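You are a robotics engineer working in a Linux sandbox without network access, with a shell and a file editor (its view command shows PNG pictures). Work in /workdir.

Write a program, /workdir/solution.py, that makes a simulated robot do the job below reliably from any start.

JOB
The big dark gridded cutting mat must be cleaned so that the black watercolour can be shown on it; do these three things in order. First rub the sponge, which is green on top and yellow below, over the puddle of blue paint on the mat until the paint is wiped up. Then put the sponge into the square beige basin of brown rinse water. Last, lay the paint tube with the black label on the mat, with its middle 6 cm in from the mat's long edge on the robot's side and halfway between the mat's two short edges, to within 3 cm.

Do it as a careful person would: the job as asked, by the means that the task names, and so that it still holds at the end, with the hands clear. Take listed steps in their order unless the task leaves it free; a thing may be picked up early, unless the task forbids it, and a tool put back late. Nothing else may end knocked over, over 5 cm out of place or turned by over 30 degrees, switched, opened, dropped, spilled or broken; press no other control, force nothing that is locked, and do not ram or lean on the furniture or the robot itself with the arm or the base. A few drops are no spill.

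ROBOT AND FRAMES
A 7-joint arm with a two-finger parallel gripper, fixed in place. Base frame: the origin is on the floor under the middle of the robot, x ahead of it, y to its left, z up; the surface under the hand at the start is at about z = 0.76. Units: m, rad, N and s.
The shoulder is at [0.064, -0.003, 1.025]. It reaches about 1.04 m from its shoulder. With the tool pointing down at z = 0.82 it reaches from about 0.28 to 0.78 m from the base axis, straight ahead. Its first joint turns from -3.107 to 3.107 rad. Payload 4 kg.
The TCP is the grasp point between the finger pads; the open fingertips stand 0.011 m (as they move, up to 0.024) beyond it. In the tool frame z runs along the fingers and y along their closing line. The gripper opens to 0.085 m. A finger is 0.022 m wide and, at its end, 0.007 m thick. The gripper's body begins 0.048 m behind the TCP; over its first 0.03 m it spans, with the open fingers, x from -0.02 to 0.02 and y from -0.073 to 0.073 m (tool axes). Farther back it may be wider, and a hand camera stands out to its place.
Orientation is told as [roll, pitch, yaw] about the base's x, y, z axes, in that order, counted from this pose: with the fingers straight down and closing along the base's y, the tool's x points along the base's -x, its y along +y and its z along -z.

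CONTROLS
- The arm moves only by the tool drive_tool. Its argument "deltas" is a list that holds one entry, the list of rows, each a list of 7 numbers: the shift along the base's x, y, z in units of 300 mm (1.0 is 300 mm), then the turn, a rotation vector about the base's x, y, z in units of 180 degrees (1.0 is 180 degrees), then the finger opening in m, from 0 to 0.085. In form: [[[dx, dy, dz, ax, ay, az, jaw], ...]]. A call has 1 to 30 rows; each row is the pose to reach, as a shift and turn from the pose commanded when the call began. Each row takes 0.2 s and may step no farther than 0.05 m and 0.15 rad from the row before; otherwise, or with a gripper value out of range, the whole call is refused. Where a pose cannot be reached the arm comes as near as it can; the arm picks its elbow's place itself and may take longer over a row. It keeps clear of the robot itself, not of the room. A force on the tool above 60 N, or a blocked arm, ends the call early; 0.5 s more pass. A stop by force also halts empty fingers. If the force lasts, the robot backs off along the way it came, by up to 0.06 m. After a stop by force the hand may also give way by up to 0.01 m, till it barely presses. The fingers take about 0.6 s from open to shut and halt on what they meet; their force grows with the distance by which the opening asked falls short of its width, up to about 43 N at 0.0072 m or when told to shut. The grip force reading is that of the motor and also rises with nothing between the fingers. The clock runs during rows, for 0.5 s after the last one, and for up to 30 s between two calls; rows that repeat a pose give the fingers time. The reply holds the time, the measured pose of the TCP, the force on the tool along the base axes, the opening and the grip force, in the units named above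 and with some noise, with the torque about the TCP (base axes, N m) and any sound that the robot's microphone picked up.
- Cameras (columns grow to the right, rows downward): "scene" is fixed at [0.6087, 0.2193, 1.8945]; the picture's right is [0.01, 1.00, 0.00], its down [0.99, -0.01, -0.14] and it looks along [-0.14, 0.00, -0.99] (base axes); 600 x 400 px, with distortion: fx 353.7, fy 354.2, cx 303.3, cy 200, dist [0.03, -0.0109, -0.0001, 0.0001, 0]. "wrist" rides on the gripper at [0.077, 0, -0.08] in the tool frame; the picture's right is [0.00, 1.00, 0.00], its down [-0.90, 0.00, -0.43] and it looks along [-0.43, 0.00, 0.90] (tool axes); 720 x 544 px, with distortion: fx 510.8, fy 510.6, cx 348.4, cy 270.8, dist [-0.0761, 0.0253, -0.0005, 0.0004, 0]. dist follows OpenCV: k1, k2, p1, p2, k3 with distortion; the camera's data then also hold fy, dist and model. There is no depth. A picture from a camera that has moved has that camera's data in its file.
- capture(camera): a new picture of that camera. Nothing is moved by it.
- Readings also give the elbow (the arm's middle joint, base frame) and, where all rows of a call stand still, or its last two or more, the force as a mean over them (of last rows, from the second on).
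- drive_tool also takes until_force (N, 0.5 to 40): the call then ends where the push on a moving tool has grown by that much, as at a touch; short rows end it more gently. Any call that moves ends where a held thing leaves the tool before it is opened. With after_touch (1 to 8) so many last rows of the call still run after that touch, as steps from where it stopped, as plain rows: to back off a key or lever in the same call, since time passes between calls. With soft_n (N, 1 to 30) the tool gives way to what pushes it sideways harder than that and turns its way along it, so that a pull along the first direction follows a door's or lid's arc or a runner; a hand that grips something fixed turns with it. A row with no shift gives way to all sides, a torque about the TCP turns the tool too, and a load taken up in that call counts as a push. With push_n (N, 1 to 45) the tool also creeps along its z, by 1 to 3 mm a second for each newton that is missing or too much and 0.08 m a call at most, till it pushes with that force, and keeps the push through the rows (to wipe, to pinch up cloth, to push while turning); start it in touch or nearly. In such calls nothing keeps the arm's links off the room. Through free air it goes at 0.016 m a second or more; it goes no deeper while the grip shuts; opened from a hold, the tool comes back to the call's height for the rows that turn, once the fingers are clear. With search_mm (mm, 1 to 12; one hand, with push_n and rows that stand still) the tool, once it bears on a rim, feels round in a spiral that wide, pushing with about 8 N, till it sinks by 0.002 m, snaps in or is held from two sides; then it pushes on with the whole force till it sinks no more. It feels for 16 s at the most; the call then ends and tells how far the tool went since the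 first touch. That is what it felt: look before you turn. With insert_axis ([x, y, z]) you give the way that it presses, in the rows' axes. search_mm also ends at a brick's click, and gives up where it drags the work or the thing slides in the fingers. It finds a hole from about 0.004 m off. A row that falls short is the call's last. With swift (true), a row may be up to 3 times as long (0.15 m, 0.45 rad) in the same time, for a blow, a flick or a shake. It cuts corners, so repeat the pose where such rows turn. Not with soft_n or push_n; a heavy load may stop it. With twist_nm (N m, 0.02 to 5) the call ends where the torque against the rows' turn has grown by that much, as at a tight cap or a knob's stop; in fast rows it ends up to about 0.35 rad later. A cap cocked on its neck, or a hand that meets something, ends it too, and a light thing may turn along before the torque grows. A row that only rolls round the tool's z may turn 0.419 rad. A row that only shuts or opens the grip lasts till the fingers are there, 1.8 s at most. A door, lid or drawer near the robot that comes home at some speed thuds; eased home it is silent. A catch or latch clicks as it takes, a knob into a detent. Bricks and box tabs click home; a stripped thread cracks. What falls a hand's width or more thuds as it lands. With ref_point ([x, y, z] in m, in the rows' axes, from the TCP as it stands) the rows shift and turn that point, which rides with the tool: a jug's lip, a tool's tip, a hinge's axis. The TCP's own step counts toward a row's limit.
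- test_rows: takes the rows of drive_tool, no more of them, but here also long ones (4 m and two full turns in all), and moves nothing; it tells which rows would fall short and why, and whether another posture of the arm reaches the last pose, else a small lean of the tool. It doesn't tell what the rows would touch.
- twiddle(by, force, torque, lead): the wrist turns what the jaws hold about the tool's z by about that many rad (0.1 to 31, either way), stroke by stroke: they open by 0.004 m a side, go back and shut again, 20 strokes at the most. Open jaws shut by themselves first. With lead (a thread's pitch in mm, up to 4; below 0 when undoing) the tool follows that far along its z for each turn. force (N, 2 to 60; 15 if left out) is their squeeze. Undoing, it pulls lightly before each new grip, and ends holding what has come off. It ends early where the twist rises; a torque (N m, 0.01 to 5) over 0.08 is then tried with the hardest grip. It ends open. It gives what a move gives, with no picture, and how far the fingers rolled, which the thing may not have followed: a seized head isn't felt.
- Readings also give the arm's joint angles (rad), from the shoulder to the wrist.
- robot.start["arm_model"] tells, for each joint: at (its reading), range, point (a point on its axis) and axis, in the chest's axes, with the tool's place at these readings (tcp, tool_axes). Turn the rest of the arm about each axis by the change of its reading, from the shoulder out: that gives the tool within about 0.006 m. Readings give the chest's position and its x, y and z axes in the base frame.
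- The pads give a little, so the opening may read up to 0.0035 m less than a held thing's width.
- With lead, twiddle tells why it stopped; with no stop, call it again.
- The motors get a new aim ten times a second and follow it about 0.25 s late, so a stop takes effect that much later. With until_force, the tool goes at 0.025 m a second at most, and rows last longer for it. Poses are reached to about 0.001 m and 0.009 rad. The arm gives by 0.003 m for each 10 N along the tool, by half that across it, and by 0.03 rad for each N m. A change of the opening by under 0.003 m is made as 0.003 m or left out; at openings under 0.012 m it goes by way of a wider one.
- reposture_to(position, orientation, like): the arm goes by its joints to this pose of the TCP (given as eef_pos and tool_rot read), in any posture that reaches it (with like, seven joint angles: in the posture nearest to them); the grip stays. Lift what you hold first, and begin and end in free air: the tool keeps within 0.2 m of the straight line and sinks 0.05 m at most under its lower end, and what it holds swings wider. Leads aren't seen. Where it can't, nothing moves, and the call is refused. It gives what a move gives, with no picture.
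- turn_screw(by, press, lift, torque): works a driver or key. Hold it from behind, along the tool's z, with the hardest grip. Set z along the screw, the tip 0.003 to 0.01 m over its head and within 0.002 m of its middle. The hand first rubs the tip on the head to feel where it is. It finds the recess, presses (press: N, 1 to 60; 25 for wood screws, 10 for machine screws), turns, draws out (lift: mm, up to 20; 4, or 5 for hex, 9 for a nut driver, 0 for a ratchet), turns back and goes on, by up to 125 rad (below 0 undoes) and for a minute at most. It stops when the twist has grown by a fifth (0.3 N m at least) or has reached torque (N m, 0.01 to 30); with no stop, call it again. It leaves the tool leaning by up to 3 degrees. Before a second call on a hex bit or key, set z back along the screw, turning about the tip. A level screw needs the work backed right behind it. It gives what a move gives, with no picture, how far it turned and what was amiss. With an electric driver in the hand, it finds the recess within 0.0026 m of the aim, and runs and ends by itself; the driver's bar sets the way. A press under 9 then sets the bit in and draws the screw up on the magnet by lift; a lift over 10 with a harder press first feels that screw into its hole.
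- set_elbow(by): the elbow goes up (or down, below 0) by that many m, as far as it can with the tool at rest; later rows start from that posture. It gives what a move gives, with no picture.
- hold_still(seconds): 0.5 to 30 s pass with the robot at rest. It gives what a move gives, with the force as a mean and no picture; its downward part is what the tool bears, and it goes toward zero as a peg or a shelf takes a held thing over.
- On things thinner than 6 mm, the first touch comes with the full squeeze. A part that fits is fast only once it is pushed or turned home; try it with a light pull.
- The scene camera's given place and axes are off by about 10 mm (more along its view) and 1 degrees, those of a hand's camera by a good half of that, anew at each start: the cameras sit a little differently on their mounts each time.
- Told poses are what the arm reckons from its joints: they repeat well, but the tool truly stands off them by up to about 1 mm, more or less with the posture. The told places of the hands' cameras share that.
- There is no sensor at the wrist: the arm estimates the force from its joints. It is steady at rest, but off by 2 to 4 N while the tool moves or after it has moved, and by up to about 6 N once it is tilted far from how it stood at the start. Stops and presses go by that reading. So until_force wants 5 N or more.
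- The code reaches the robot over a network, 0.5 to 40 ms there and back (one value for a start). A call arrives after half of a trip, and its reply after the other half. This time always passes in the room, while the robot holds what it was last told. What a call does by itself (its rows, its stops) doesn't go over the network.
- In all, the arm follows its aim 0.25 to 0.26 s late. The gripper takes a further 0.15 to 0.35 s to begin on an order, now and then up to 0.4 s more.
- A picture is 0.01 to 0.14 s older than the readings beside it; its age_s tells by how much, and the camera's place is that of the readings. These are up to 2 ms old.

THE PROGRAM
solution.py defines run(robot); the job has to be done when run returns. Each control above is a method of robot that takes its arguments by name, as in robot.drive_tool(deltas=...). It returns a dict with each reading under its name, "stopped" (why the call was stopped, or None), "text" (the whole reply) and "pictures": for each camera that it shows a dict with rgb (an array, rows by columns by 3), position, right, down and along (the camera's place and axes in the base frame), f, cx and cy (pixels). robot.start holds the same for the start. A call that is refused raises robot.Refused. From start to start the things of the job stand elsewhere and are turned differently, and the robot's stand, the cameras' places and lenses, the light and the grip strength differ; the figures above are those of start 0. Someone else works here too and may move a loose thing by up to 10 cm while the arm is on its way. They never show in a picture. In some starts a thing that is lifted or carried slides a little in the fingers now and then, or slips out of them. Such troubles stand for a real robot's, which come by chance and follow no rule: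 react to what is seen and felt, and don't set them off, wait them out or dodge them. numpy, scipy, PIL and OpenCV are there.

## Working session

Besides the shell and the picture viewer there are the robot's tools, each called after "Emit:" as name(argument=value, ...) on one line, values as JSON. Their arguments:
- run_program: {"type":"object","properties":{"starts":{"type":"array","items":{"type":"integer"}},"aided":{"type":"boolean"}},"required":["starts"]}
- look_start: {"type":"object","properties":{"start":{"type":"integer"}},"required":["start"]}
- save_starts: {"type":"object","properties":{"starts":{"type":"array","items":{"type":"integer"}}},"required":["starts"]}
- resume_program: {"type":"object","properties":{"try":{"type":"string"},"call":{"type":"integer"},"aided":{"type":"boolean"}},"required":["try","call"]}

Start 0 reads:
clock: 0.0
eef_pos: [0.2906, 0.3572, 1.0839]
tool_rot: [0.001, -0.002, 0.002]
ft_force: [0.0, 0.0, 0.0]
wrist_torque: [0.0, 0.0, 0.0]
grip_width: 0.0852
finger_force: 0.0
joint angles: [0.984, 0.271, -0.014, 1.417, 0.005, 1.452, 2.145]
elbow: [0.127, 0.0911, 1.43]
chest position: [0.0, -0.0, 1.0247]
chest axes: [[1.0, 0.0, 0.0], [0.0, 1.0, 0.0], [0.0, 0.0, 1.0]]
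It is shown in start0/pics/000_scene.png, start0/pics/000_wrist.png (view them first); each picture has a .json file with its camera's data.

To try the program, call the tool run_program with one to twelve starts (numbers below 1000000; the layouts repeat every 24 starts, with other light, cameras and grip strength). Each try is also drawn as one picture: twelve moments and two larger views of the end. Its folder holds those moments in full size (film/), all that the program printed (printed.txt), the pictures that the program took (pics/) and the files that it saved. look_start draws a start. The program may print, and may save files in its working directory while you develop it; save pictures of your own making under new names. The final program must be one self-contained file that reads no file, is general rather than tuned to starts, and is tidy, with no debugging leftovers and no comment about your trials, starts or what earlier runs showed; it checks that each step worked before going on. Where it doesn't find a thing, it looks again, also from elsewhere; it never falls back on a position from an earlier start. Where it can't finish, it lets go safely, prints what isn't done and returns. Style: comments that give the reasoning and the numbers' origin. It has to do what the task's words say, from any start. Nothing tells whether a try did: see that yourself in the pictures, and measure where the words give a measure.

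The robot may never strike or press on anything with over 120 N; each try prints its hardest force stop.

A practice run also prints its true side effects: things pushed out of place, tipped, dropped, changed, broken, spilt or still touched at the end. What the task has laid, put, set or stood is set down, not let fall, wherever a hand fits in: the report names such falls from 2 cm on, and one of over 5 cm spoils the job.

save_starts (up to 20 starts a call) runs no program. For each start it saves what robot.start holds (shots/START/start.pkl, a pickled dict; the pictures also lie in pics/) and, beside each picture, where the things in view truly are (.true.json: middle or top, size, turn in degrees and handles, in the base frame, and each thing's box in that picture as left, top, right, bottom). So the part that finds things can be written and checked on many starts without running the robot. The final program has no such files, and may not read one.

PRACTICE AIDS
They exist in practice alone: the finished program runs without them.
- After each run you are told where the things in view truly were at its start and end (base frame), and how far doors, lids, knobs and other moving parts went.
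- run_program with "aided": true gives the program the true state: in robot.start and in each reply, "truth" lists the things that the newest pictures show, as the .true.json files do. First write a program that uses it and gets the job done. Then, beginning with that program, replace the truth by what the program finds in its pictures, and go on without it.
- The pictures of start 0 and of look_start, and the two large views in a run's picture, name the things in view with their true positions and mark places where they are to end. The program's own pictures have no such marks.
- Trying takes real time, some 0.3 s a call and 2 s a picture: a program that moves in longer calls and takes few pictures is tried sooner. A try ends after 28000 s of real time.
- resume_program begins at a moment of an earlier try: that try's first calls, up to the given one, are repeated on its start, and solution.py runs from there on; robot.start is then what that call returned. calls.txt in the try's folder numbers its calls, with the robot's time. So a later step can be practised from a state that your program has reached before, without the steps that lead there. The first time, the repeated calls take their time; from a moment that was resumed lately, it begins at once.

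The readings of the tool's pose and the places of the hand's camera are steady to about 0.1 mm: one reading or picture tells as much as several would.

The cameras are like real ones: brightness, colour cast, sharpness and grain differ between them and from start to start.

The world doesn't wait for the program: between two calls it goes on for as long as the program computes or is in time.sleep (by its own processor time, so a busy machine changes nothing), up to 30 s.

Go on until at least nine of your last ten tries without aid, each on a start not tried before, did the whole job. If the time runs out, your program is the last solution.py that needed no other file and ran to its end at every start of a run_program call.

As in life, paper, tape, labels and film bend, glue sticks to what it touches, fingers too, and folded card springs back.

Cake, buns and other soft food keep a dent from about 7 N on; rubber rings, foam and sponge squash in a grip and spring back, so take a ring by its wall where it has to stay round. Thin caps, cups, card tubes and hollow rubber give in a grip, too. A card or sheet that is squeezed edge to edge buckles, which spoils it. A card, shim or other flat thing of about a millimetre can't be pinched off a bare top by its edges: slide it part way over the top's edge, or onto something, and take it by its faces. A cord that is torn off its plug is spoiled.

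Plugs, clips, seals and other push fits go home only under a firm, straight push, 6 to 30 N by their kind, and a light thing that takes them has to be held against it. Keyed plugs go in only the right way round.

```bash
cd /workdir; ls -laR . | head -50; cat start0/pics/*.json; nproc; python3 -c "import cv2, scipy, numpy; print(cv2.__version__, scipy.__version__, numpy.__version__)"; pip list 2>/dev/null
```

```text
.:
total 16
drwxr-xr-x  4 agent agent 4096 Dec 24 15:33 .
drwxr-xr-x 22 root  root  4096 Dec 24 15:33 ..
drwxr-xr-x  2 agent agent 4096 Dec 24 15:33 pics
drwxr-xr-x  3 agent agent 4096 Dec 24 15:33 start0

./pics:
total 8
drwxr-xr-x 2 agent agent 4096 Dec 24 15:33 .
drwxr-xr-x 4 agent agent 4096 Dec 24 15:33 ..

./start0:
total 12
drwxr-xr-x 3 agent agent 4096 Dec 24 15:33 .
drwxr-xr-x 4 agent agent 4096 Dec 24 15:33 ..
drwxr-xr-x 2 agent agent 4096 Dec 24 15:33 pics

./start0/pics:
total 976
drwxr-xr-x 2 agent agent   4096 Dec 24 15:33 .
drwxr-xr-x 3 agent agent   4096 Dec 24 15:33 ..
-rw-r--r-- 1 agent agent    272 Jan  1  1970 000_scene.json
-rw-r--r-- 1 agent agent 388390 Jan  1  1970 000_scene.png
-rw-r--r-- 1 agent agent    273 Jan  1  1970 000_wrist.json
-rw-r--r-- 1 agent agent 589973 Jan  1  1970 000_wrist.png
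{"position": [0.6087, 0.2193, 1.8945], "right": [0.014, 0.9999, 0.0], "down": [0.9903, -0.0139, -0.1386], "along": [-0.1386, 0.0019, -0.9903], "f": 353.7, "cx": 303.3, "cy": 200.0, "fy": 354.2, "dist": [0.03, -0.0109, -0.0001, 0.0001, 0], "model": "radial", "age_s": 0.03}{"position": [0.2135, 0.3566, 1.1628], "right": [0.0001, 1.0, 0.0022], "down": [0.9026, -0.001, 0.4306], "along": [0.4306, 0.0019, -0.9026], "f": 510.8, "cx": 348.4, "cy": 270.8, "fy": 510.6, "dist": [-0.0761, 0.0253, -0.0005, 0.0004, 0], "model": "radial", "age_s": 0.037}2
4.12.0 1.16.1 2.3.5
```

View /workdir/start0/pics/000_scene.png

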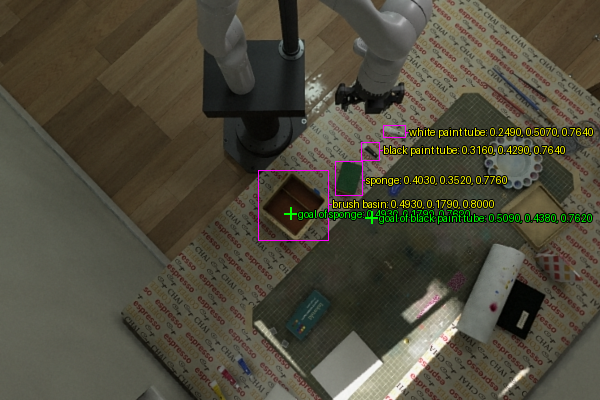

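View /workdir/start0/pics/000_wrist.png

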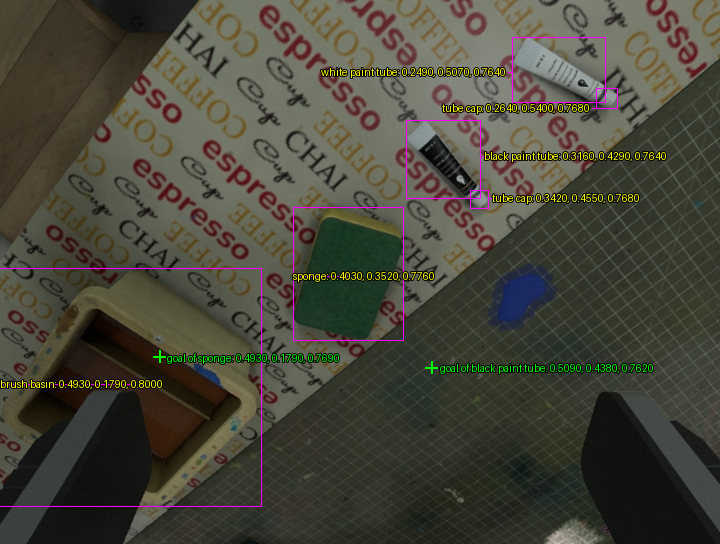

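Emit:
save_starts(starts=[0,1,2,3,4,5,6,7,8,9,10,11])

```text
shots/0: start.pkl, pics/000_scene.true.json, pics/000_wrist.true.json
shots/1: start.pkl, pics/000_scene.true.json, pics/000_wrist.true.json
shots/2: start.pkl, pics/000_scene.true.json, pics/000_wrist.true.json
shots/3: start.pkl, pics/000_scene.true.json, pics/000_wrist.true.json
shots/4: start.pkl, pics/000_scene.true.json, pics/000_wrist.true.json
shots/5: start.pkl, pics/000_scene.true.json, pics/000_wrist.true.json
shots/6: start.pkl, pics/000_scene.true.json, pics/000_wrist.true.json
shots/7: start.pkl, pics/000_scene.true.json, pics/000_wrist.true.json
shots/8: start.pkl, pics/000_scene.true.json, pics/000_wrist.true.json
shots/9: start.pkl, pics/000_scene.true.json, pics/000_wrist.true.json
shots/10: start.pkl, pics/000_scene.true.json, pics/000_wrist.true.json
shots/11: start.pkl, pics/000_scene.true.json, pics/000_wrist.true.json
```

```bash
cd /workdir; ls shots/0 shots/0/pics; cat shots/0/pics/*.true.json; python3 -c "
import pickle
d=pickle.load(open('shots/0/start.pkl','rb'))
for k,v in d.items():
    if k=='pictures':
        for c,p in v.items():
            print(c,{a:(b if a!='rgb' else b.shape) for a,b in p.items()})
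    else: print(k,v)
"
```

```text
shots/0:
pics
start.pkl

shots/0/pics:
000_scene.json
000_scene.png
000_scene.true.json
000_wrist.json
000_wrist.png
000_wrist.true.json
{"time_s": 0.0, "things": [{"name": "sponge", "centre": [0.403, 0.352, 0.776], "corners": [[0.455, 0.368, 0.763], [0.369, 0.394, 0.777], [0.351, 0.337, 0.763], [0.437, 0.31, 0.763]], "top_z": 0.792, "box": [335, 161, 362, 195]}, {"name": "brush basin", "centre": [0.493, 0.179, 0.8], "size": [0.16, 0.158, 0.08], "yaw": 140.0, "tilt": 0, "foot_top_z": [0.76, 0.84], "box": [258, 170, 328, 240]}, {"name": "black paint tube", "centre": [0.316, 0.429, 0.764], "size": [0.019, 0.013, 0.074], "yaw": -45.0, "tilt": 84, "foot_top_z": [0.754, 0.774], "box": [361, 142, 379, 160]}, {"name": "cutting mat", "top": [0.601, 0.53, 0.762], "size": [0.6, 0.34], "yaw": -45.0}, {"name": "tube cap", "centre": [0.342, 0.455, 0.768], "size": [0.011, 0.011, 0.009], "yaw": -45.0, "tilt": 84, "foot_top_z": [0.762, 0.774]}, {"name": "white paint tube", "centre": [0.249, 0.507, 0.764], "size": [0.019, 0.013, 0.074], "yaw": -25.0, "tilt": 84, "foot_top_z": [0.754, 0.774], "box": [383, 125, 405, 137]}, {"name": "tube cap", "centre": [0.264, 0.54, 0.768], "size": [0.011, 0.011, 0.009], "yaw": -25.0, "tilt": 84, "foot_top_z": [0.762, 0.774]}]}{"time_s": 0.0, "things": [{"name": "sponge", "centre": [0.403, 0.352, 0.776], "corners": [[0.455, 0.368, 0.763], [0.369, 0.394, 0.777], [0.351, 0.337, 0.763], [0.437, 0.31, 0.763]], "top_z": 0.792, "box": [293, 207, 403, 340]}, {"name": "brush basin", "centre": [0.493, 0.179, 0.8], "size": [0.16, 0.158, 0.08], "yaw": 140.0, "tilt": 0, "foot_top_z": [0.76, 0.84], "box": [-1, 268, 261, 506]}, {"name": "black paint tube", "centre": [0.316, 0.429, 0.764], "size": [0.019, 0.013, 0.074], "yaw": -45.0,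 "tilt": 84, "foot_top_z": [0.754, 0.774], "box": [406, 120, 480, 198]}, {"name": "cutting mat", "top": [0.601, 0.53, 0.762], "size": [0.6, 0.34], "yaw": -45.0}, {"name": "tube cap", "centre": [0.342, 0.455, 0.768], "size": [0.011, 0.011, 0.009], "yaw": -45.0, "tilt": 84, "foot_top_z": [0.762, 0.774], "box": [470, 190, 488, 208]}, {"name": "white paint tube", "centre": [0.249, 0.507, 0.764], "size": [0.019, 0.013, 0.074], "yaw": -25.0, "tilt": 84, "foot_top_z": [0.754, 0.774], "box": [512, 37, 605, 102]}, {"name": "tube cap", "centre": [0.264, 0.54, 0.768], "size": [0.011, 0.011, 0.009], "yaw": -25.0, "tilt": 84, "foot_top_z": [0.762, 0.774], "box": [596, 88, 617, 108]}]}stopped None
text clock: 0.0
eef_pos: [0.2906, 0.3572, 1.0839]
tool_rot: [0.001, -0.002, 0.002]
ft_force: [0.0, 0.0, 0.0]
wrist_torque: [0.0, 0.0, 0.0]
grip_width: 0.0852
finger_force: 0.0
joint angles: [0.984, 0.271, -0.014, 1.417, 0.005, 1.452, 2.145]
elbow: [0.127, 0.0911, 1.43]
chest position: [0.0, -0.0, 1.0247]
chest axes: [[1.0, 0.0, 0.0], [0.0, 1.0, 0.0], [0.0, 0.0, 1.0]]
clock 0.0
eef_pos [0.2906, 0.3572, 1.0839]
tool_rot [0.001, -0.002, 0.002]
ft_force [0.0, 0.0, 0.0]
wrist_torque [0.0, 0.0, 0.0]
grip_width 0.0852
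finger_force 0.0
joint angles [0.984, 0.271, -0.014, 1.417, 0.005, 1.452, 2.145]
elbow [0.127, 0.0911, 1.43]
chest position [0.0, -0.0, 1.0247]
chest axes [[1.0, 0.0, 0.0], [0.0, 1.0, 0.0], [0.0, 0.0, 1.0]]
scene {'position': array([0.6087, 0.2193, 1.8945]), 'right': array([0.014 , 0.9999, 0.    ]), 'down': array([ 0.9903, -0.0139, -0.1386]), 'along': array([-0.1386,  0.0019, -0.9903]), 'f': 353.7, 'cx': 303.3, 'cy': 200.0, 'fy': 354.2, 'dist': array([ 0.03  , -0.0109, -0.0001,  0.0001,  0.    ]), 'model': 'radial', 'age_s': 0.03, 'rgb': (400, 600, 3)}
wrist {'position': array([0.2135, 0.3566, 1.1628]), 'right': array([1.0e-04, 1.0e+00, 2.2e-03]), 'down': array([ 0.9026, -0.001 ,  0.4306]), 'along': array([ 0.4306,  0.0019, -0.9026]), 'f': 510.8, 'cx': 348.4, 'cy': 270.8, 'fy': 510.6, 'dist': array([-0.0761,  0.0253, -0.0005,  0.0004,  0.    ]), 'model': 'radial', 'age_s': 0.037, 'rgb': (544, 720, 3)}
arm_model {'at': [0.98454, 0.27088, -0.01361, 1.41738, 0.00454, 1.45159, 2.14449], 'range': [[-3.05433, 3.05433], [-2.19911, 2.19911], [-3.05433, 3.05433], [0.03491, 2.53073], [-3.05433, 3.05433], [-2.04204, 2.04204], [-3.05433, 3.05433]], 'point': [[0.06, 0.0, -0.1284], [0.0645, -0.003, 0.0], [0.1009, 0.0404, 0.2027], [0.1267, 0.0907, 0.4055], [0.2335, 0.2681, 0.3811], [0.2904, 0.3567, 0.3687], [0.2905, 0.3569, 0.2012]], 'axis': [[0.0, 0.0, 1.0], [-0.833, 0.5532, 0.0], [-0.148, -0.2228, -0.9636], [-0.8402, 0.5422, 0.0037], [-0.5381, -0.8347, 0.1171], [-0.8405, 0.5418, -0.0009], [-0.0017, -0.001, 1.0]], 'slides': [False, False, False, False, False, False, False], 'tcp': [0.2907, 0.3571, 0.0592], 'tool_axes': [[-1.0, -0.0012, -0.0017], [-0.0012, 1.0, 0.001], [0.0017, 0.001, -1.0]]}
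```

Emit:
save_starts(starts=[12,13])

```text
shots/12: start.pkl, pics/000_scene.true.json, pics/000_wrist.true.json
shots/13: start.pkl, pics/000_scene.true.json, pics/000_wrist.true.json
```

```bash
cd /workdir; mkdir -p dev; cat > dev/mont.py <<'E'
import cv2,sys,numpy as np
def mont(files,cols,out,scale=1,labels=None):
    ims=[cv2.imread(f) if isinstance(f,str) else f for f in files]
    ims=[cv2.resize(i,None,fx=scale,fy=scale,interpolation=cv2.INTER_AREA if scale<1 else cv2.INTER_CUBIC) for i in ims]
    h=max(i.shape[0] for i in ims);w=max(i.shape[1] for i in ims)
    rows=(len(ims)+cols-1)//cols
    M=np.zeros((rows*h,cols*w,3),np.uint8)
    for k,i in enumerate(ims):
        i=i.copy()
        if labels: cv2.putText(i,str(labels[k]),(5,20),0,0.7,(0,255,255),2)
        M[k//cols*h:k//cols*h+i.shape[0],k%cols*w:k%cols*w+i.shape[1]]=i
    cv2.imwrite(out,M)
E
cd dev; python3 -c "
from mont import *
mont([f'../shots/{i}/pics/000_scene.png' for i in range(1,10)],3,'m1.png',1,list(range(1,10)))
mont([f'../shots/{i}/pics/000_wrist.png' for i in range(1,10)],3,'m2.png',0.85,list(range(1,10)))
"
python3 - <<'E'
import json,pickle
for i in range(14):
    d=pickle.load(open(f'../shots/{i}/start.pkl','rb'))
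    print(i,d['eef_pos'],d['tool_rot'],d['chest position'],d['pictures']['scene']['position'],d['pictures']['scene']['f'],d['pictures']['scene']['rgb'].shape,d['pictures']['wrist']['f'])
    for t in json.load(open(f'../shots/{i}/pics/000_scene.true.json'))['things']:
        if t['name']!='tube cap': print('    ',t['name'],t.get('centre',t.get('top')),t.get('size'),t.get('yaw'),t.get('top_z'))
E
```

```text
0 [0.2906, 0.3572, 1.0839] [0.001, -0.002, 0.002] [0.0, -0.0, 1.0247] [0.6087 0.2193 1.8945] 353.7 (400, 600, 3) 510.8
     sponge [0.403, 0.352, 0.776] None None 0.792
     brush basin [0.493, 0.179, 0.8] [0.16, 0.158, 0.08] 140.0 None
     black paint tube [0.316, 0.429, 0.764] [0.019, 0.013, 0.074] -45.0 None
     cutting mat [0.601, 0.53, 0.762] [0.6, 0.34] -45.0 None
     white paint tube [0.249, 0.507, 0.764] [0.019, 0.013, 0.074] -25.0 None
1 [0.4052, 0.1549, 1.0785] [-0.002, 0.0, 0.003] [0.0001, -0.0001, 1.0246] [0.4573 0.4798 1.8662] 397.1 (400, 600, 3) 510.8
     sponge [0.561, 0.299, 0.776] None None 0.792
     brush basin [0.704, 0.145, 0.8] [0.16, 0.158, 0.08] 137.0 None
     black paint tube [0.387, 0.5, 0.764] [0.019, 0.013, 0.074] -45.0 None
     cutting mat [0.672, 0.601, 0.762] [0.6, 0.34] -45.0 None
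2 [0.3734, -0.0468, 1.1458] [-0.002, 0.0, 0.0] [-0.0002, 0.0, 1.0246] [0.8342 0.5347 1.8473] 316.7 (400, 600, 3) 510.8
     sponge [0.42, 0.275, 0.776] None None 0.792
     brush basin [0.757, 0.08, 0.8] [0.16, 0.158, 0.08] 61.0 None
     black paint tube [0.387, 0.5, 0.764] [0.019, 0.013, 0.074] -45.0 None
     cutting mat [0.672, 0.601, 0.762] [0.6, 0.34] -45.0 None
3 [0.3763, 0.0081, 1.1474] [0.0, 0.0, 0.0] [-0.0, 0.0001, 1.025] [0.9021 0.3606 1.841 ] 326.3 (400, 600, 3) 510.8
     sponge [0.544, 0.296, 0.776] None None 0.792
     brush basin [0.675, 0.145, 0.8] [0.16, 0.158, 0.08] -20.0 None
     black paint tube [0.387, 0.5, 0.764] [0.019, 0.013, 0.074] -45.0 None
     cutting mat [0.672, 0.601, 0.762] [0.6, 0.34] -45.0 None
4 [0.3764, -0.0061, 1.1421] [0.0, -0.002, 0.0] [0.0002, 0.0, 1.0247] [0.7566 0.1841 1.8612] 378.0 (400, 600, 3) 510.8
     sponge [0.325, 0.322, 0.776] None None 0.792
     brush basin [0.493, 0.128, 0.8] [0.16, 0.158, 0.08] 12.0 None
     black paint tube [0.316, 0.429, 0.764] [0.019, 0.013, 0.074] -45.0 None
     cutting mat [0.601, 0.53, 0.762] [0.6, 0.34] -45.0 None
5 [0.4588, -0.0289, 1.0545] [0.0, 0.0, 0.002] [-0.0001, 0.0002, 1.0249] [0.7781 0.1645 1.85  ] 364.1 (400, 600, 3) 510.8
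     sponge [0.464, 0.289, 0.776] None None 0.792
     brush basin [0.591, 0.075, 0.8] [0.16, 0.158, 0.08] 70.0 None
     black paint tube [0.351, 0.394, 0.764] [0.019, 0.013, 0.074] -45.0 None
     cutting mat [0.636, 0.495, 0.762] [0.6, 0.34] -45.0 None
6 [0.2236, 0.4018, 1.0783] [0.0, -0.001, 0.0] [0.0001, -0.0002, 1.0249] [0.6253 0.1385 1.9287] 528.8 (400, 600, 3) 510.8
     sponge [0.368, 0.22, 0.776] None None 0.792
     brush basin [0.576, 0.211, 0.8] [0.16, 0.158, 0.08] 44.0 None
     black paint tube [0.387, 0.429, 0.764] [0.019, 0.013, 0.074] -45.0 None
     cutting mat [0.672, 0.531, 0.762] [0.6, 0.34] -45.0 None
     white paint tube [0.32, 0.507, 0.764] [0.019, 0.013, 0.074] -25.0 None
7 [0.3566, 0.1202, 1.1402] [0.0, 0.0, 0.001] [0.0, 0.0001, 1.0246] [0.7332 0.3924 1.8792] 329.9 (400, 600, 3) 510.8
     sponge [0.249, 0.303, 0.776] None None 0.792
     brush basin [0.61, 0.083, 0.8] [0.16, 0.158, 0.08] -93.0 None
     black paint tube [0.316, 0.429, 0.764] [0.019, 0.013, 0.074] -45.0 None
     cutting mat [0.601, 0.531, 0.762] [0.6, 0.34] -45.0 None
8 [0.3765, -0.0067, 1.1591] [0.0, -0.002, 0.0] [-0.0001, -0.0001, 1.0247] [0.7015 0.3917 1.8981] 372.3 (400, 600, 3) 510.8
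     sponge [0.435, 0.36, 0.776] None None 0.792
     brush basin [0.506, 0.06, 0.8] [0.16, 0.158, 0.08] -151.0 None
     black paint tube [0.316, 0.429, 0.764] [0.019, 0.013, 0.074] -45.0 None
     cutting mat [0.601, 0.53, 0.762] [0.6, 0.34] -45.0 None
9 [0.0574, 0.3712, 1.1107] [-0.003, 0.001, 0.0] [-0.0002, 0.0, 1.025] [0.7136 0.5837 1.8768] 364.3 (400, 600, 3) 510.8
     sponge [0.538, 0.313, 0.776] None None 0.792
     brush basin [0.681, 0.169, 0.8] [0.16, 0.158, 0.08] -132.0 None
     black paint tube [0.351, 0.535, 0.764] [0.019, 0.013, 0.074] -45.0 None
     cutting mat [0.636, 0.637, 0.762] [0.6, 0.34] -45.0 None
10 [0.2031, 0.3166, 1.1341] [0.0, 0.0, 0.0] [-0.0002, 0.0, 1.025] [ 0.6036 -0.0874  1.8288] 433.2 (400, 600, 3) 510.8
     sponge [0.245, 0.283, 0.776] None None 0.792
     brush basin [0.651, -0.015, 0.8] [0.16, 0.158, 0.08] 123.0 None
     black paint tube [0.316, 0.429, 0.764] [0.019, 0.013, 0.074] -45.0 None
     cutting mat [0.601, 0.531, 0.762] [0.6, 0.34] -45.0 None
     white paint tube [0.249, 0.507, 0.764] [0.019, 0.013, 0.074] -25.0 None
11 [0.3796, 0.3225, 1.0654] [0.0, 0.0, 0.0] [0.0001, 0.0001, 1.0247] [0.4067 0.6992 1.8734] 402.2 (400, 600, 3) 510.8
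     sponge [0.216, 0.317, 0.776] None None 0.792
     brush basin [0.531, 0.144, 0.8] [0.16, 0.158, 0.08] 176.0 None
     black paint tube [0.281, 0.465, 0.764] [0.019, 0.013, 0.074] -45.0 None
     cutting mat [0.565, 0.566, 0.762] [0.6, 0.34] -45.0 None
     white paint tube [0.213, 0.543, 0.764] [0.019, 0.013, 0.074] -25.0 None
12 [0.3909, 0.2419, 1.1375] [0.002, 0.0, 0.0] [-0.0001, 0.0, 1.0249] [0.7202 0.4112 1.8684] 356.2 (400, 600, 3) 510.8
     sponge [0.425, 0.279, 0.776] None None 0.792
     brush basin [0.602, 0.079, 0.8] [0.16, 0.158, 0.08] 95.0 None
     black paint tube [0.316, 0.5, 0.764] [0.019, 0.013, 0.074] -45.0 None
     cutting mat [0.601, 0.601, 0.762] [0.6, 0.34] -45.0 None
13 [0.2708, 0.3306, 1.1395] [0.0, 0.0, 0.0] [-0.0001, 0.0001, 1.0249] [0.5518 0.6502 1.9027] 439.6 (400, 600, 3) 510.8
     sponge [0.194, 0.395, 0.776] None None 0.792
     brush basin [0.584, 0.181, 0.8] [0.16, 0.158, 0.08] 142.0 None
     black paint tube [0.316, 0.5, 0.764] [0.019, 0.013, 0.074] -45.0 None
     cutting mat [0.601, 0.601, 0.762] [0.6, 0.34] -45.0 None
```

View /workdir/dev/m1.png

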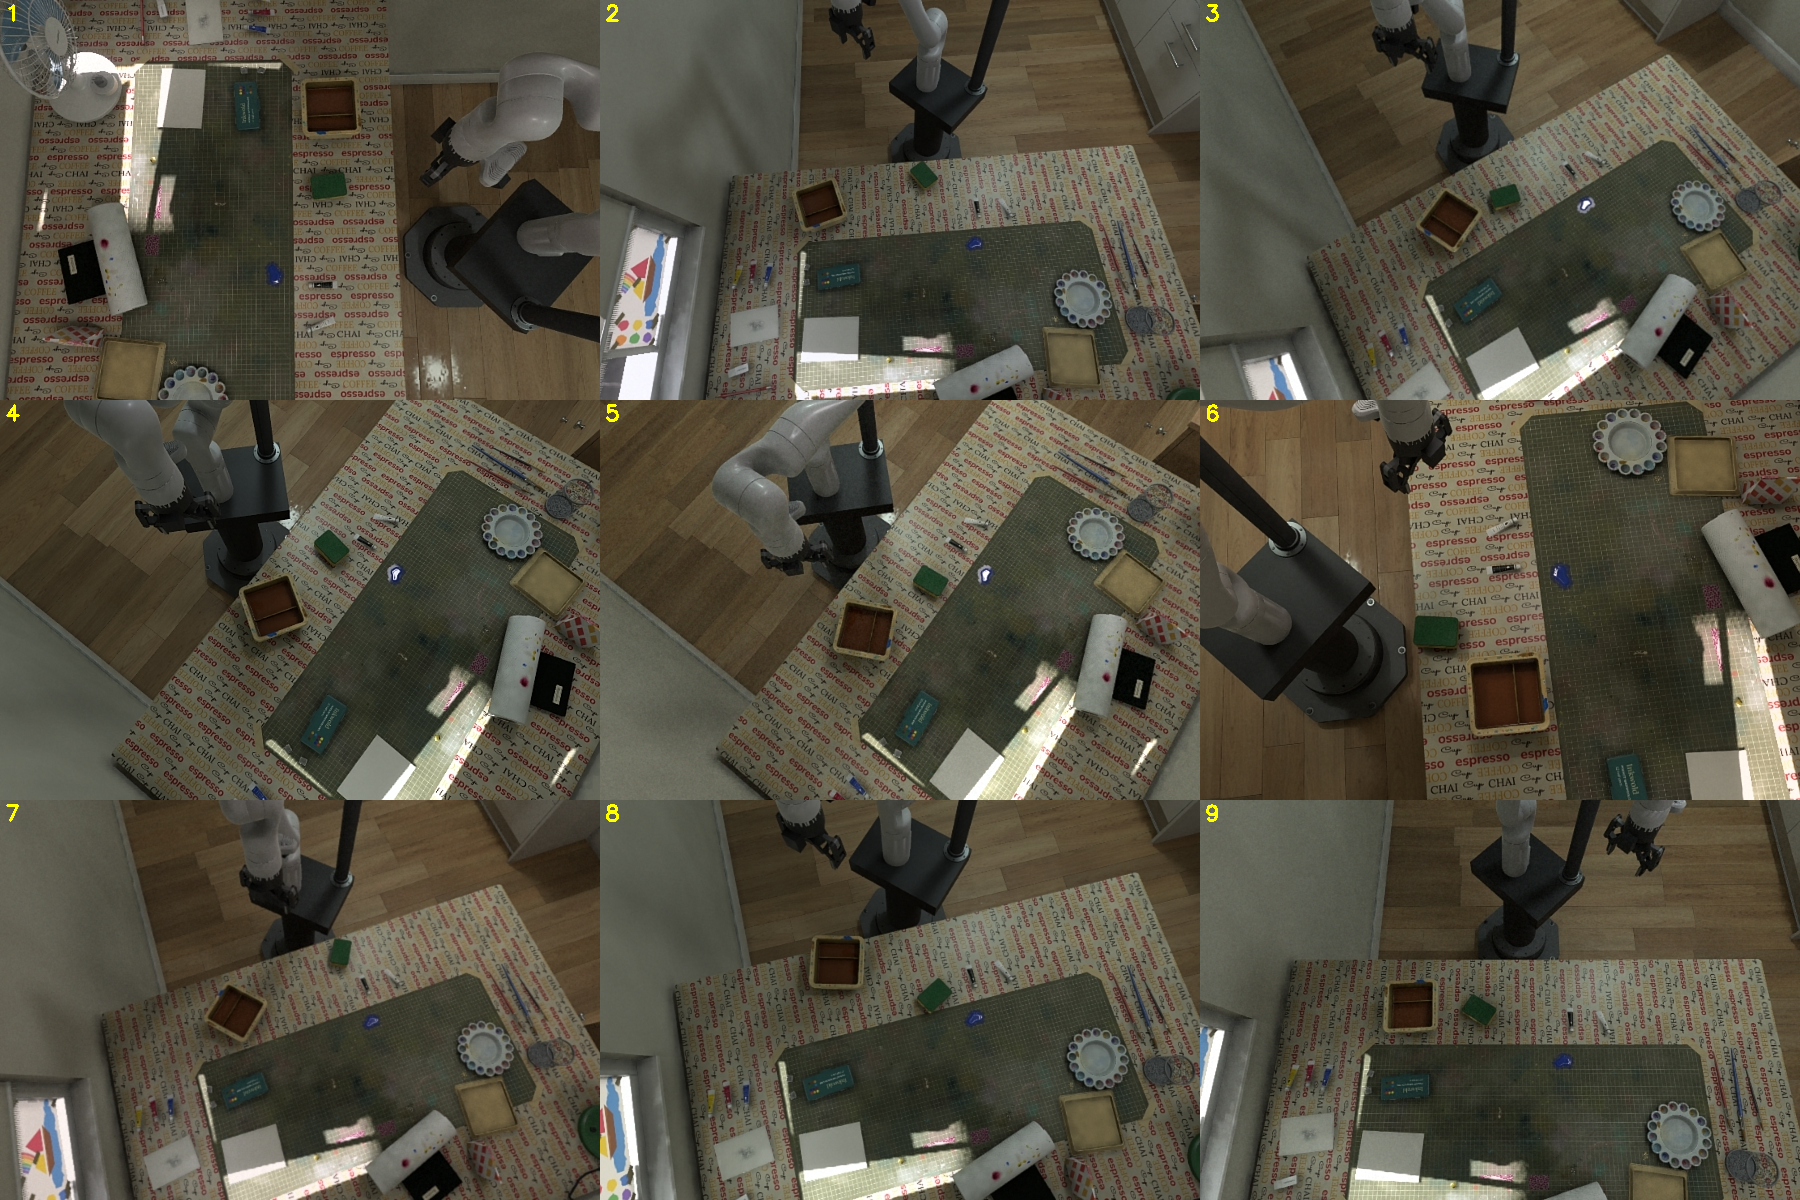

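View /workdir/dev/m2.png

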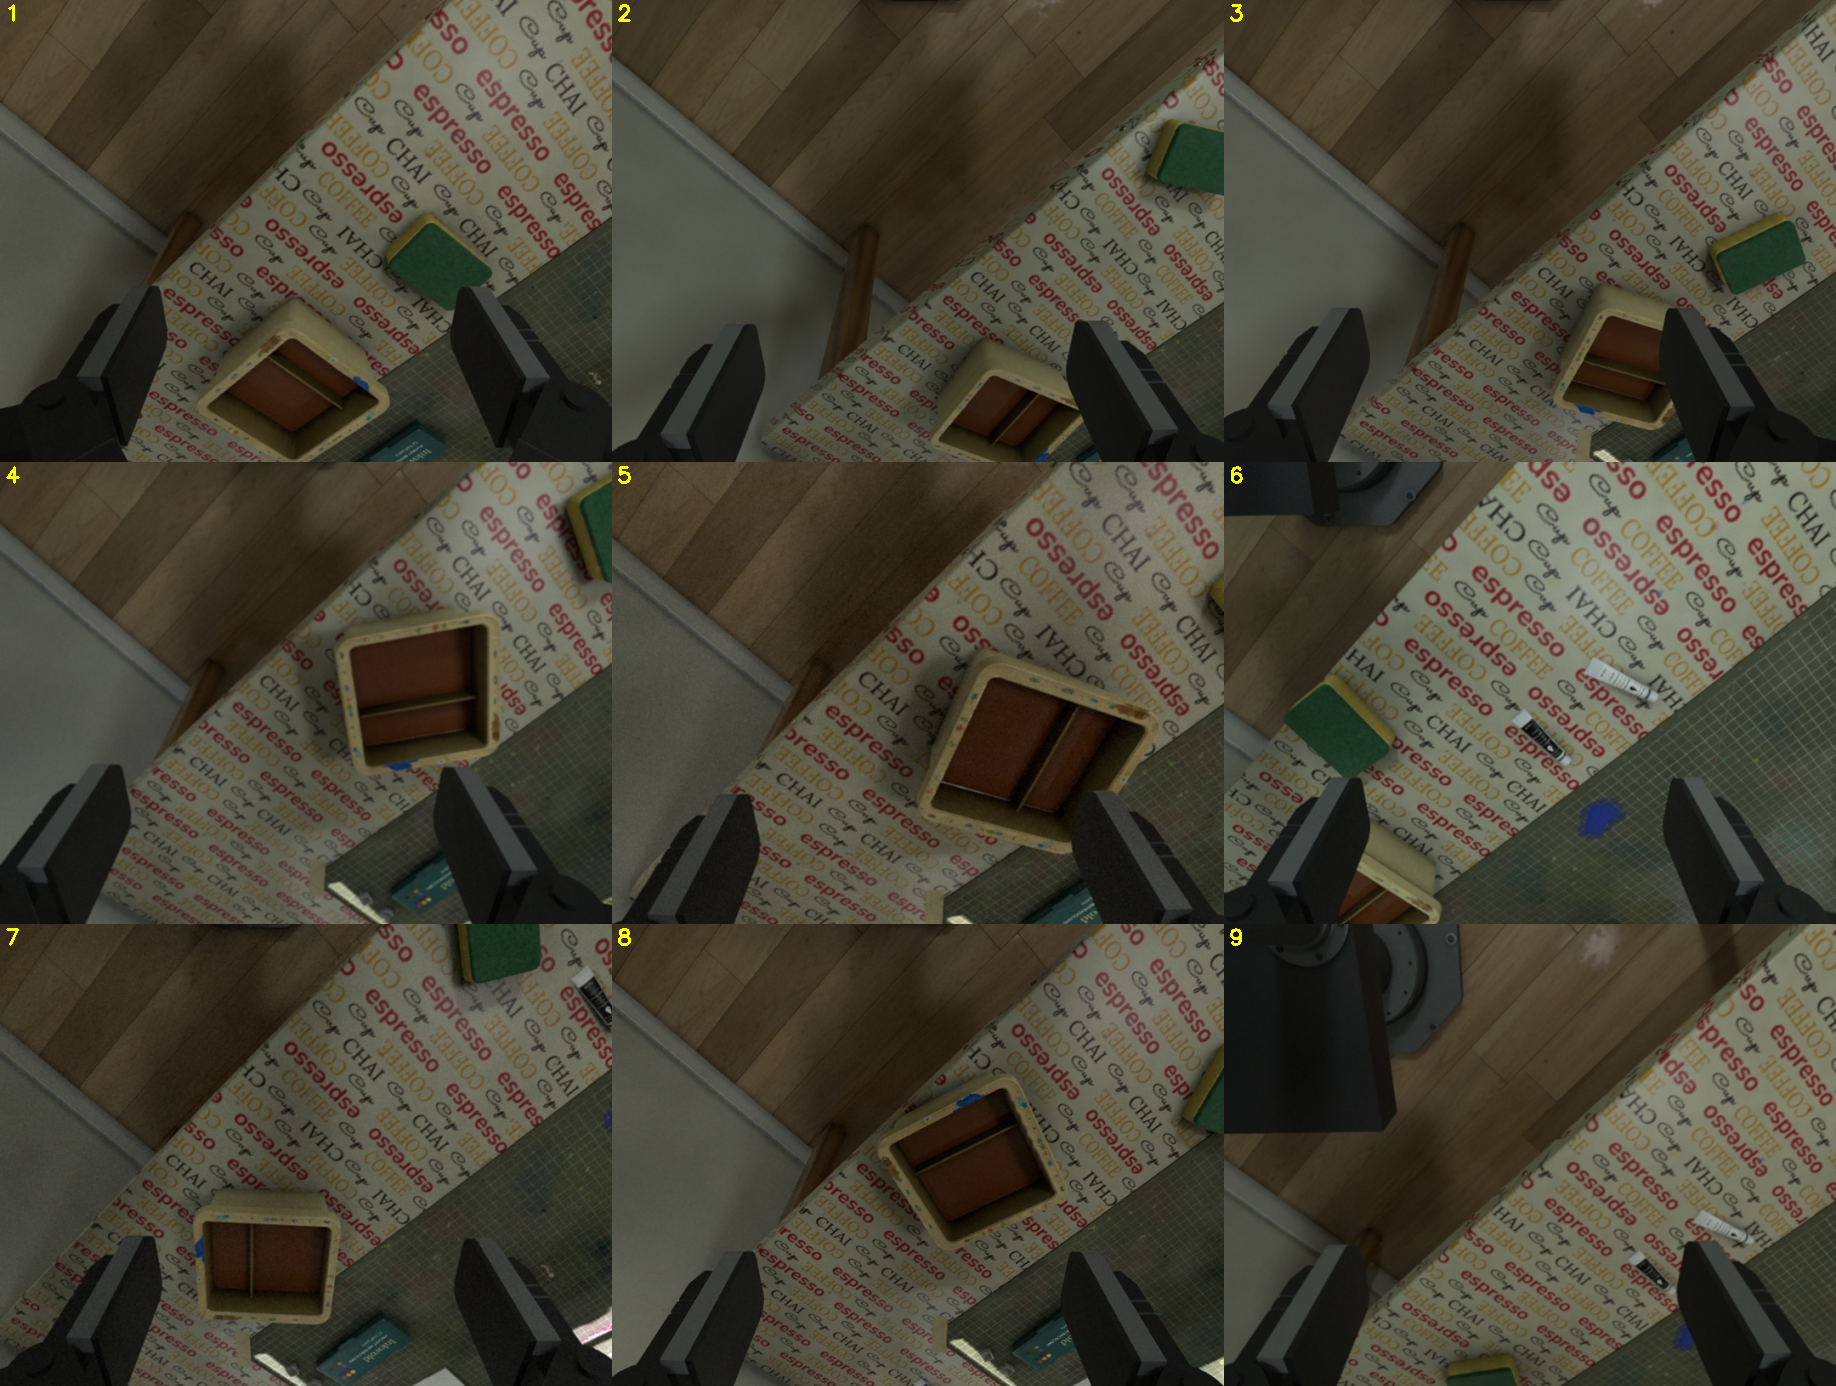

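```bash
cd /workdir/dev; cat > geo.py <<'E'
import numpy as np, cv2, pickle, json
def project(p,P):
    P=np.asarray(P,float); d=P-np.asarray(p['position'])
    z=d@np.asarray(p['along']); x=d@np.asarray(p['right'])/z; y=d@np.asarray(p['down'])/z
    k1,k2,p1,p2,k3=p['dist']; r2=x*x+y*y; g=1+k1*r2+k2*r2*r2+k3*r2**3
    xd=x*g+2*p1*x*y+p2*(r2+2*x*x); yd=y*g+p1*(r2+2*y*y)+2*p2*x*y
    u=p['f']*xd+p['cx']; v=p['fy']*yd+p['cy']
    bad=(z<=0)|(r2>1.6)
    return np.where(bad,-1e4,u),np.where(bad,-1e4,v)
def ortho(p,c,ang,w,h,res,z):
    a=np.array([np.cos(ang),np.sin(ang)]); b=np.array([np.sin(ang),-np.cos(ang)])
    U,V=np.meshgrid((np.arange(int(w/res))-w/res/2)*res,(np.arange(int(h/res))-h/res/2)*res)
    P=np.dstack([c[0]+U*a[0]+V*b[0],c[1]+U*a[1]+V*b[1],np.full_like(U,z)])
    u,v=project(p,P)
    return cv2.remap(p['rgb'],u.astype('f4'),v.astype('f4'),cv2.INTER_CUBIC)
def load(i): return pickle.load(open(f'/workdir/shots/{i}/start.pkl','rb'))
def truth(i,cam='scene'): return {t['name']:t for t in json.load(open(f'/workdir/shots/{i}/pics/000_{cam}.true.json'))['things']}
def loadpic(path):
    p=json.load(open(path.replace('.png','.json'))); p['rgb']=cv2.imread(path)[...,::-1].copy()
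    for k in ('position','right','down','along','dist'): p[k]=np.array(p[k],float)
    return p
E
python3 - <<'E'
from geo import *; from mont import *
ims=[]
for i in [0,2,3,4,6,7,10,11,13]:
    d=load(i); t=truth(i); c=t['cutting mat']['top']
    o=ortho(d['pictures']['scene'],c,-np.pi/4,1.3,1.0,0.002,0.762)[...,::-1].copy()
    cv2.rectangle(o,(325-150,250-85),(325+150,250+85),(0,255,0),1)
    cv2.circle(o,(325,250+65),3,(0,255,0),1)
    ims.append(o)
mont(ims,3,'m1.png',1,[0,2,3,4,6,7,10,11,13])
E
```

```text
(no output)
```

View /workdir/dev/m1.png

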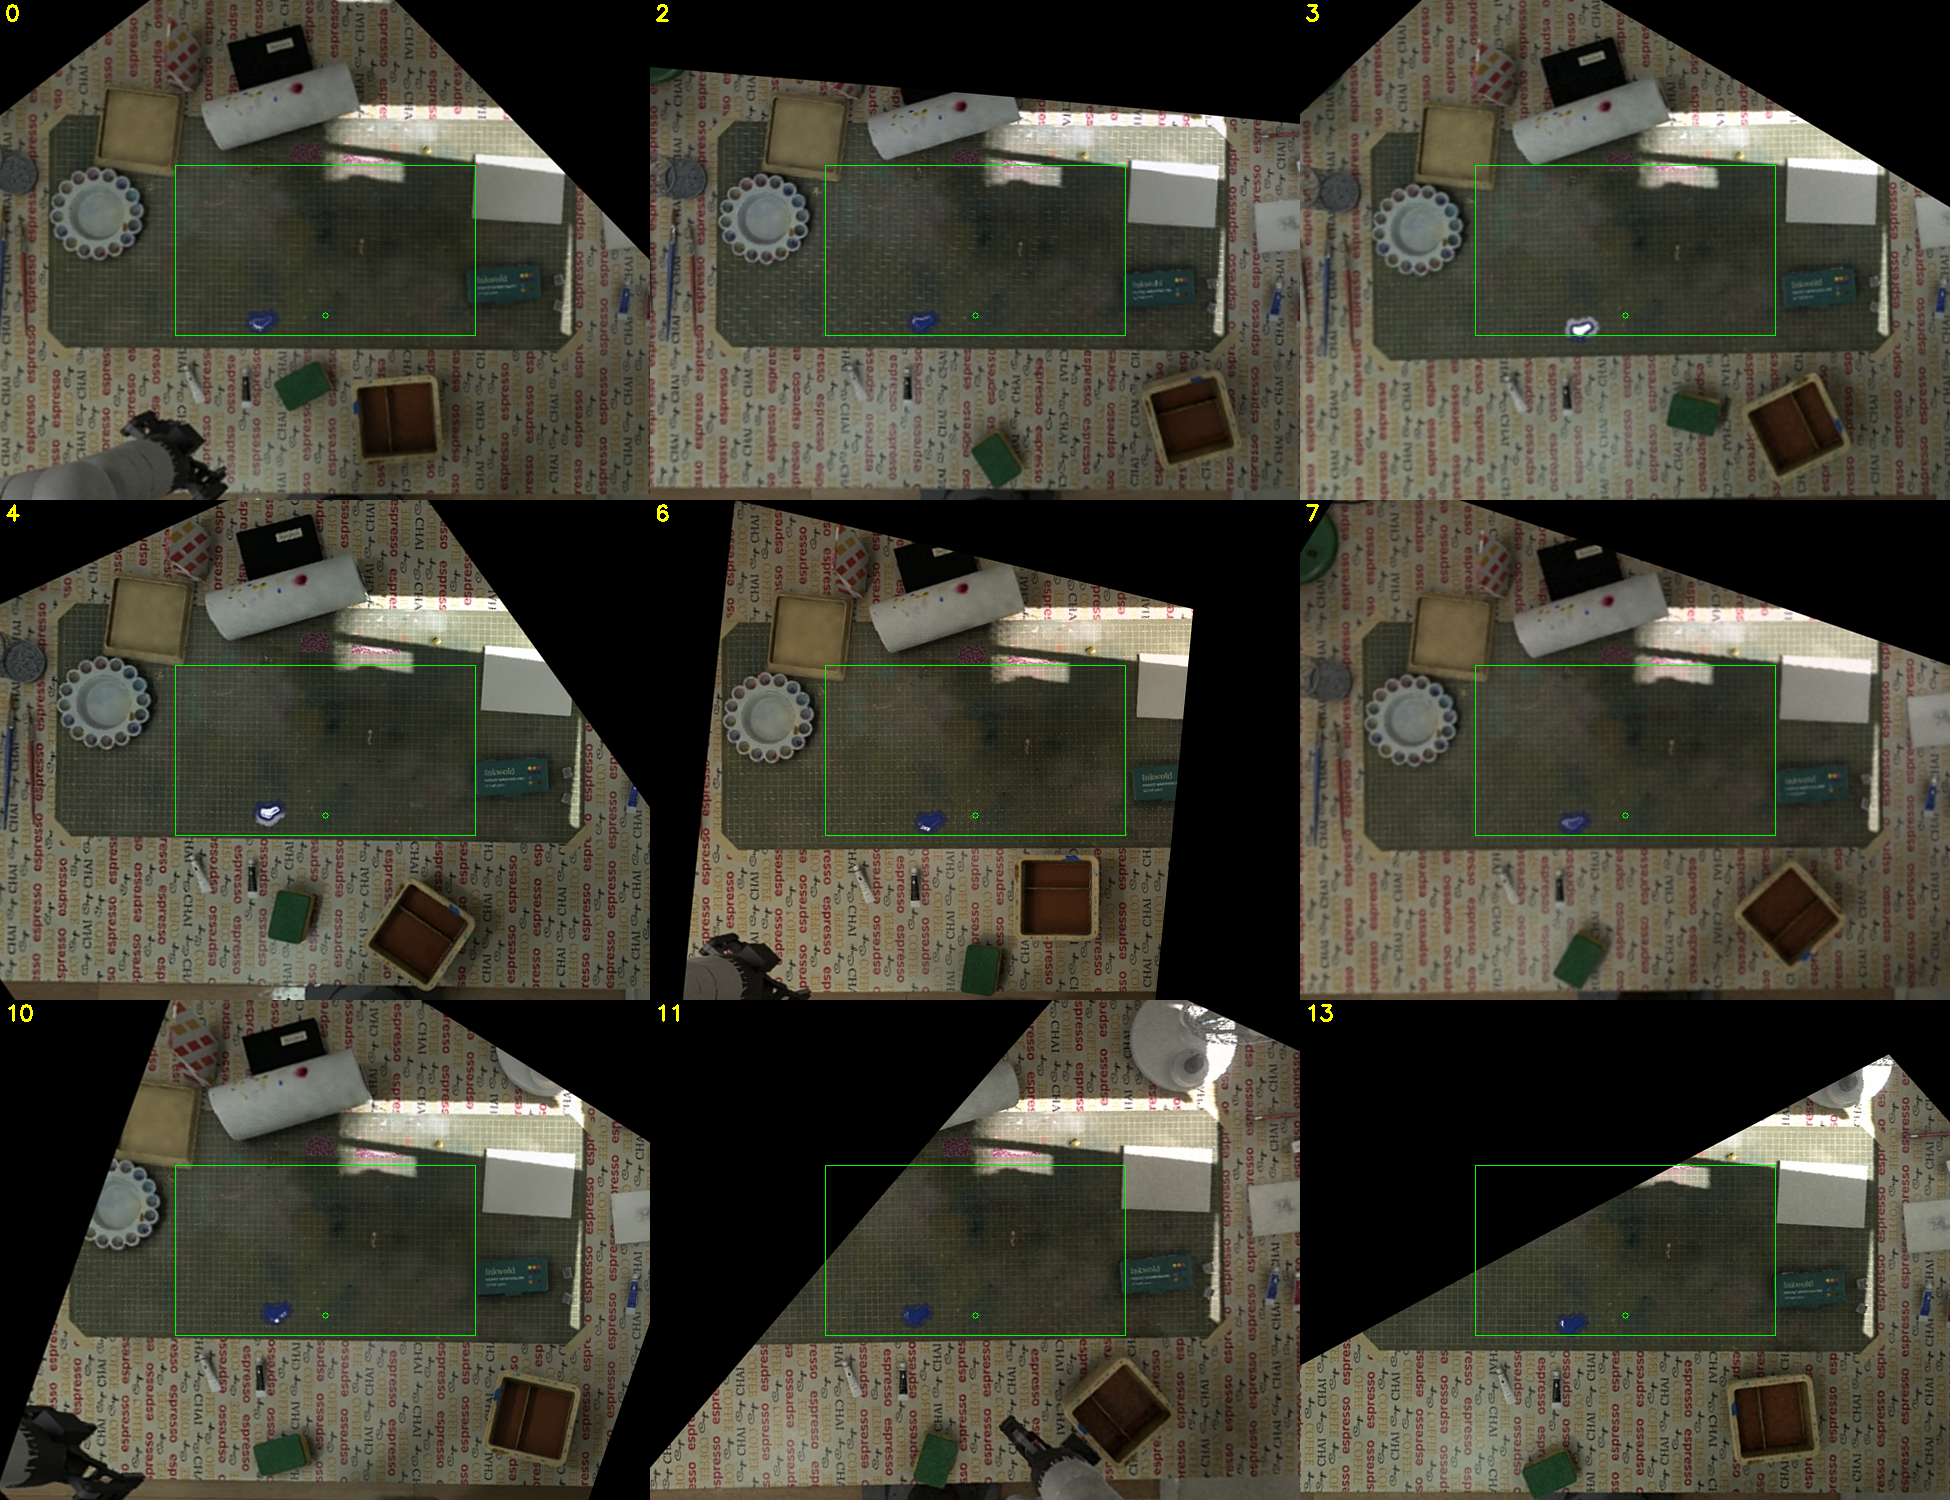

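```bash
cd /workdir/dev; python3 - <<'E'
from geo import *
for i in range(14):
    d=load(i); print(i,d['eef_pos'],np.round(np.degrees(np.arctan2(d['eef_pos'][1],d['eef_pos'][0]))),d['joint angles'],d['elbow'])
    w=d['pictures']['wrist']; print('    ',np.round(w['position']-d['eef_pos'],4),w['along'],w['right'],w['cx'],w['cy'],w['dist'])
E
```

```text
0 [0.2906, 0.3572, 1.0839] 51.0 [0.984, 0.271, -0.014, 1.417, 0.005, 1.452, 2.145] [0.127, 0.0911, 1.43]
     [-0.0771 -0.0006  0.0789] [ 0.4306  0.0019 -0.9026] [1.0e-04 1.0e+00 2.2e-03] 348.4 270.8 [-0.0761  0.0253 -0.0005  0.0004  0.    ]
1 [0.4052, 0.1549, 1.0785] 21.0 [-0.283, 0.269, -0.915, 1.552, 0.215, 1.428, 2.499] [0.16, -0.0372, 1.432]
     [-0.0774 -0.0005  0.0788] [ 4.297e-01  9.000e-04 -9.030e-01] [-4.e-03  1.e+00 -9.e-04] 348.4 270.8 [-0.0761  0.0253 -0.0005  0.0004  0.    ]
2 [0.3734, -0.0468, 1.1458] -7.0 [1.834, -0.618, 1.127, 1.559, 0.574, 1.833, 2.515] [0.1309, -0.2291, 1.3709]
     [-0.0773  0.0001  0.0793] [ 0.431  -0.0013 -0.9024] [ 1.9e-03  1.0e+00 -6.0e-04] 348.4 270.8 [-0.0761  0.0253 -0.0005  0.0004  0.    ]
3 [0.3763, 0.0081, 1.1474] 1.0 [1.929, -0.529, 1.19, 1.557, 0.499, 1.772, 2.457] [0.1418, -0.191, 1.391]
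     [-0.0771 -0.0001  0.079 ] [ 4.311e-01 -3.000e-04 -9.023e-01] [-0.e+00  1.e+00 -4.e-04] 348.4 270.8 [-0.0761  0.0253 -0.0005  0.0004  0.    ]
4 [0.3764, -0.0061, 1.1421] -1.0 [-2.018, -0.515, -1.218, 1.524, -0.494, 1.782, -2.409] [0.1428, 0.196, 1.3881]
     [-0.0773  0.      0.0787] [ 4.321e-01 -9.000e-04 -9.019e-01] [-1.e-04  1.e+00 -1.e-03] 348.4 270.8 [-0.0761  0.0253 -0.0005  0.0004  0.    ]
5 [0.4588, -0.0289, 1.0545] -4.0 [0.881, 0.585, 1.595, 1.604, -0.585, 1.557, -2.414] [0.2201, 0.1759, 1.3719]
     [-0.0767 -0.0003  0.0793] [ 4.300e-01  1.000e-04 -9.029e-01] [-1.6e-03  1.0e+00 -8.0e-04] 348.4 270.8 [-0.0761  0.0253 -0.0005  0.0004  0.    ]
6 [0.2236, 0.4018, 1.0783] 61.0 [1.159, 0.295, -0.033, 1.403, 0.01, 1.443, 1.951] [0.114, 0.11, 1.4271]
     [-0.0769  0.0002  0.0789] [ 4.314e-01 -5.000e-04 -9.022e-01] [ 8.e-04  1.e+00 -2.e-04] 348.4 270.8 [-0.0761  0.0253 -0.0005  0.0004  0.    ]
7 [0.3566, 0.1202, 1.1402] 19.0 [2.103, -0.297, 1.358, 1.573, 0.291, 1.63, 2.405] [0.129, -0.0959, 1.4289]
     [-0.077   0.0001  0.0787] [ 4.307e-01 -9.000e-04 -9.024e-01] [ 7.e-04  1.e+00 -6.e-04] 348.4 270.8 [-0.0761  0.0253 -0.0005  0.0004  0.    ]
8 [0.3765, -0.0067, 1.1591] -1.0 [-2.018, -0.483, -1.236, 1.466, -0.471, 1.817, -2.442] [0.1379, 0.1852, 1.3951]
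     [-0.0771  0.0001  0.0791] [ 4.314e-01 -5.000e-04 -9.022e-01] [-0.0012  1.     -0.0012] 348.4 270.8 [-0.0761  0.0253 -0.0005  0.0004  0.    ]
9 [0.0574, 0.3712, 1.1107] 81.0 [1.555, 0.14, -0.023, 1.499, 0.002, 1.506, 1.566] [0.0659, 0.059, 1.441]
     [-0.0772 -0.0001  0.079 ] [ 0.4288 -0.0036 -0.9034] [ 9.0e-04  1.0e+00 -3.5e-03] 348.4 270.8 [-0.0761  0.0253 -0.0005  0.0004  0.    ]
10 [0.2031, 0.3166, 1.1341] 57.0 [1.136, 0.079, -0.007, 1.494, 0.0, 1.569, 1.998] [0.0789, 0.028, 1.4438]
     [-0.0773  0.0004  0.0791] [ 0.429   0.001  -0.9034] [3.0e-04 1.0e+00 1.2e-03] 348.4 270.8 [-0.0761  0.0253 -0.0005  0.0004  0.    ]
11 [0.3796, 0.3225, 1.0654] 40.0 [0.796, 0.346, 0.012, 1.372, -0.003, 1.424, 2.358] [0.1642, 0.098, 1.4209]
     [-0.0773 -0.0001  0.0789] [ 4.309e-01 -2.000e-04 -9.024e-01] [-3.e-04  1.e+00 -3.e-04] 348.4 270.8 [-0.0761  0.0253 -0.0005  0.0004  0.    ]
12 [0.3909, 0.2419, 1.1375] 32.0 [0.51, 0.236, -0.159, 1.299, 0.037, 1.609, 2.478] [0.148, 0.0431, 1.4341]
     [-0.0769  0.0001  0.0792] [ 0.4308 -0.     -0.9024] [3.e-04 1.e+00 1.e-04] 348.4 270.8 [-0.0761  0.0253 -0.0005  0.0004  0.    ]
13 [0.2708, 0.3306, 1.1395] 51.0 [1.012, 0.187, 0.017, 1.351, -0.003, 1.606, 2.145] [0.1059, 0.063, 1.4379]
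     [-0.0767  0.0003  0.0792] [ 4.301e-01 -8.000e-04 -9.028e-01] [ 1.3e-03  1.0e+00 -2.0e-04] 348.4 270.8 [-0.0761  0.0253 -0.0005  0.0004  0.    ]
```

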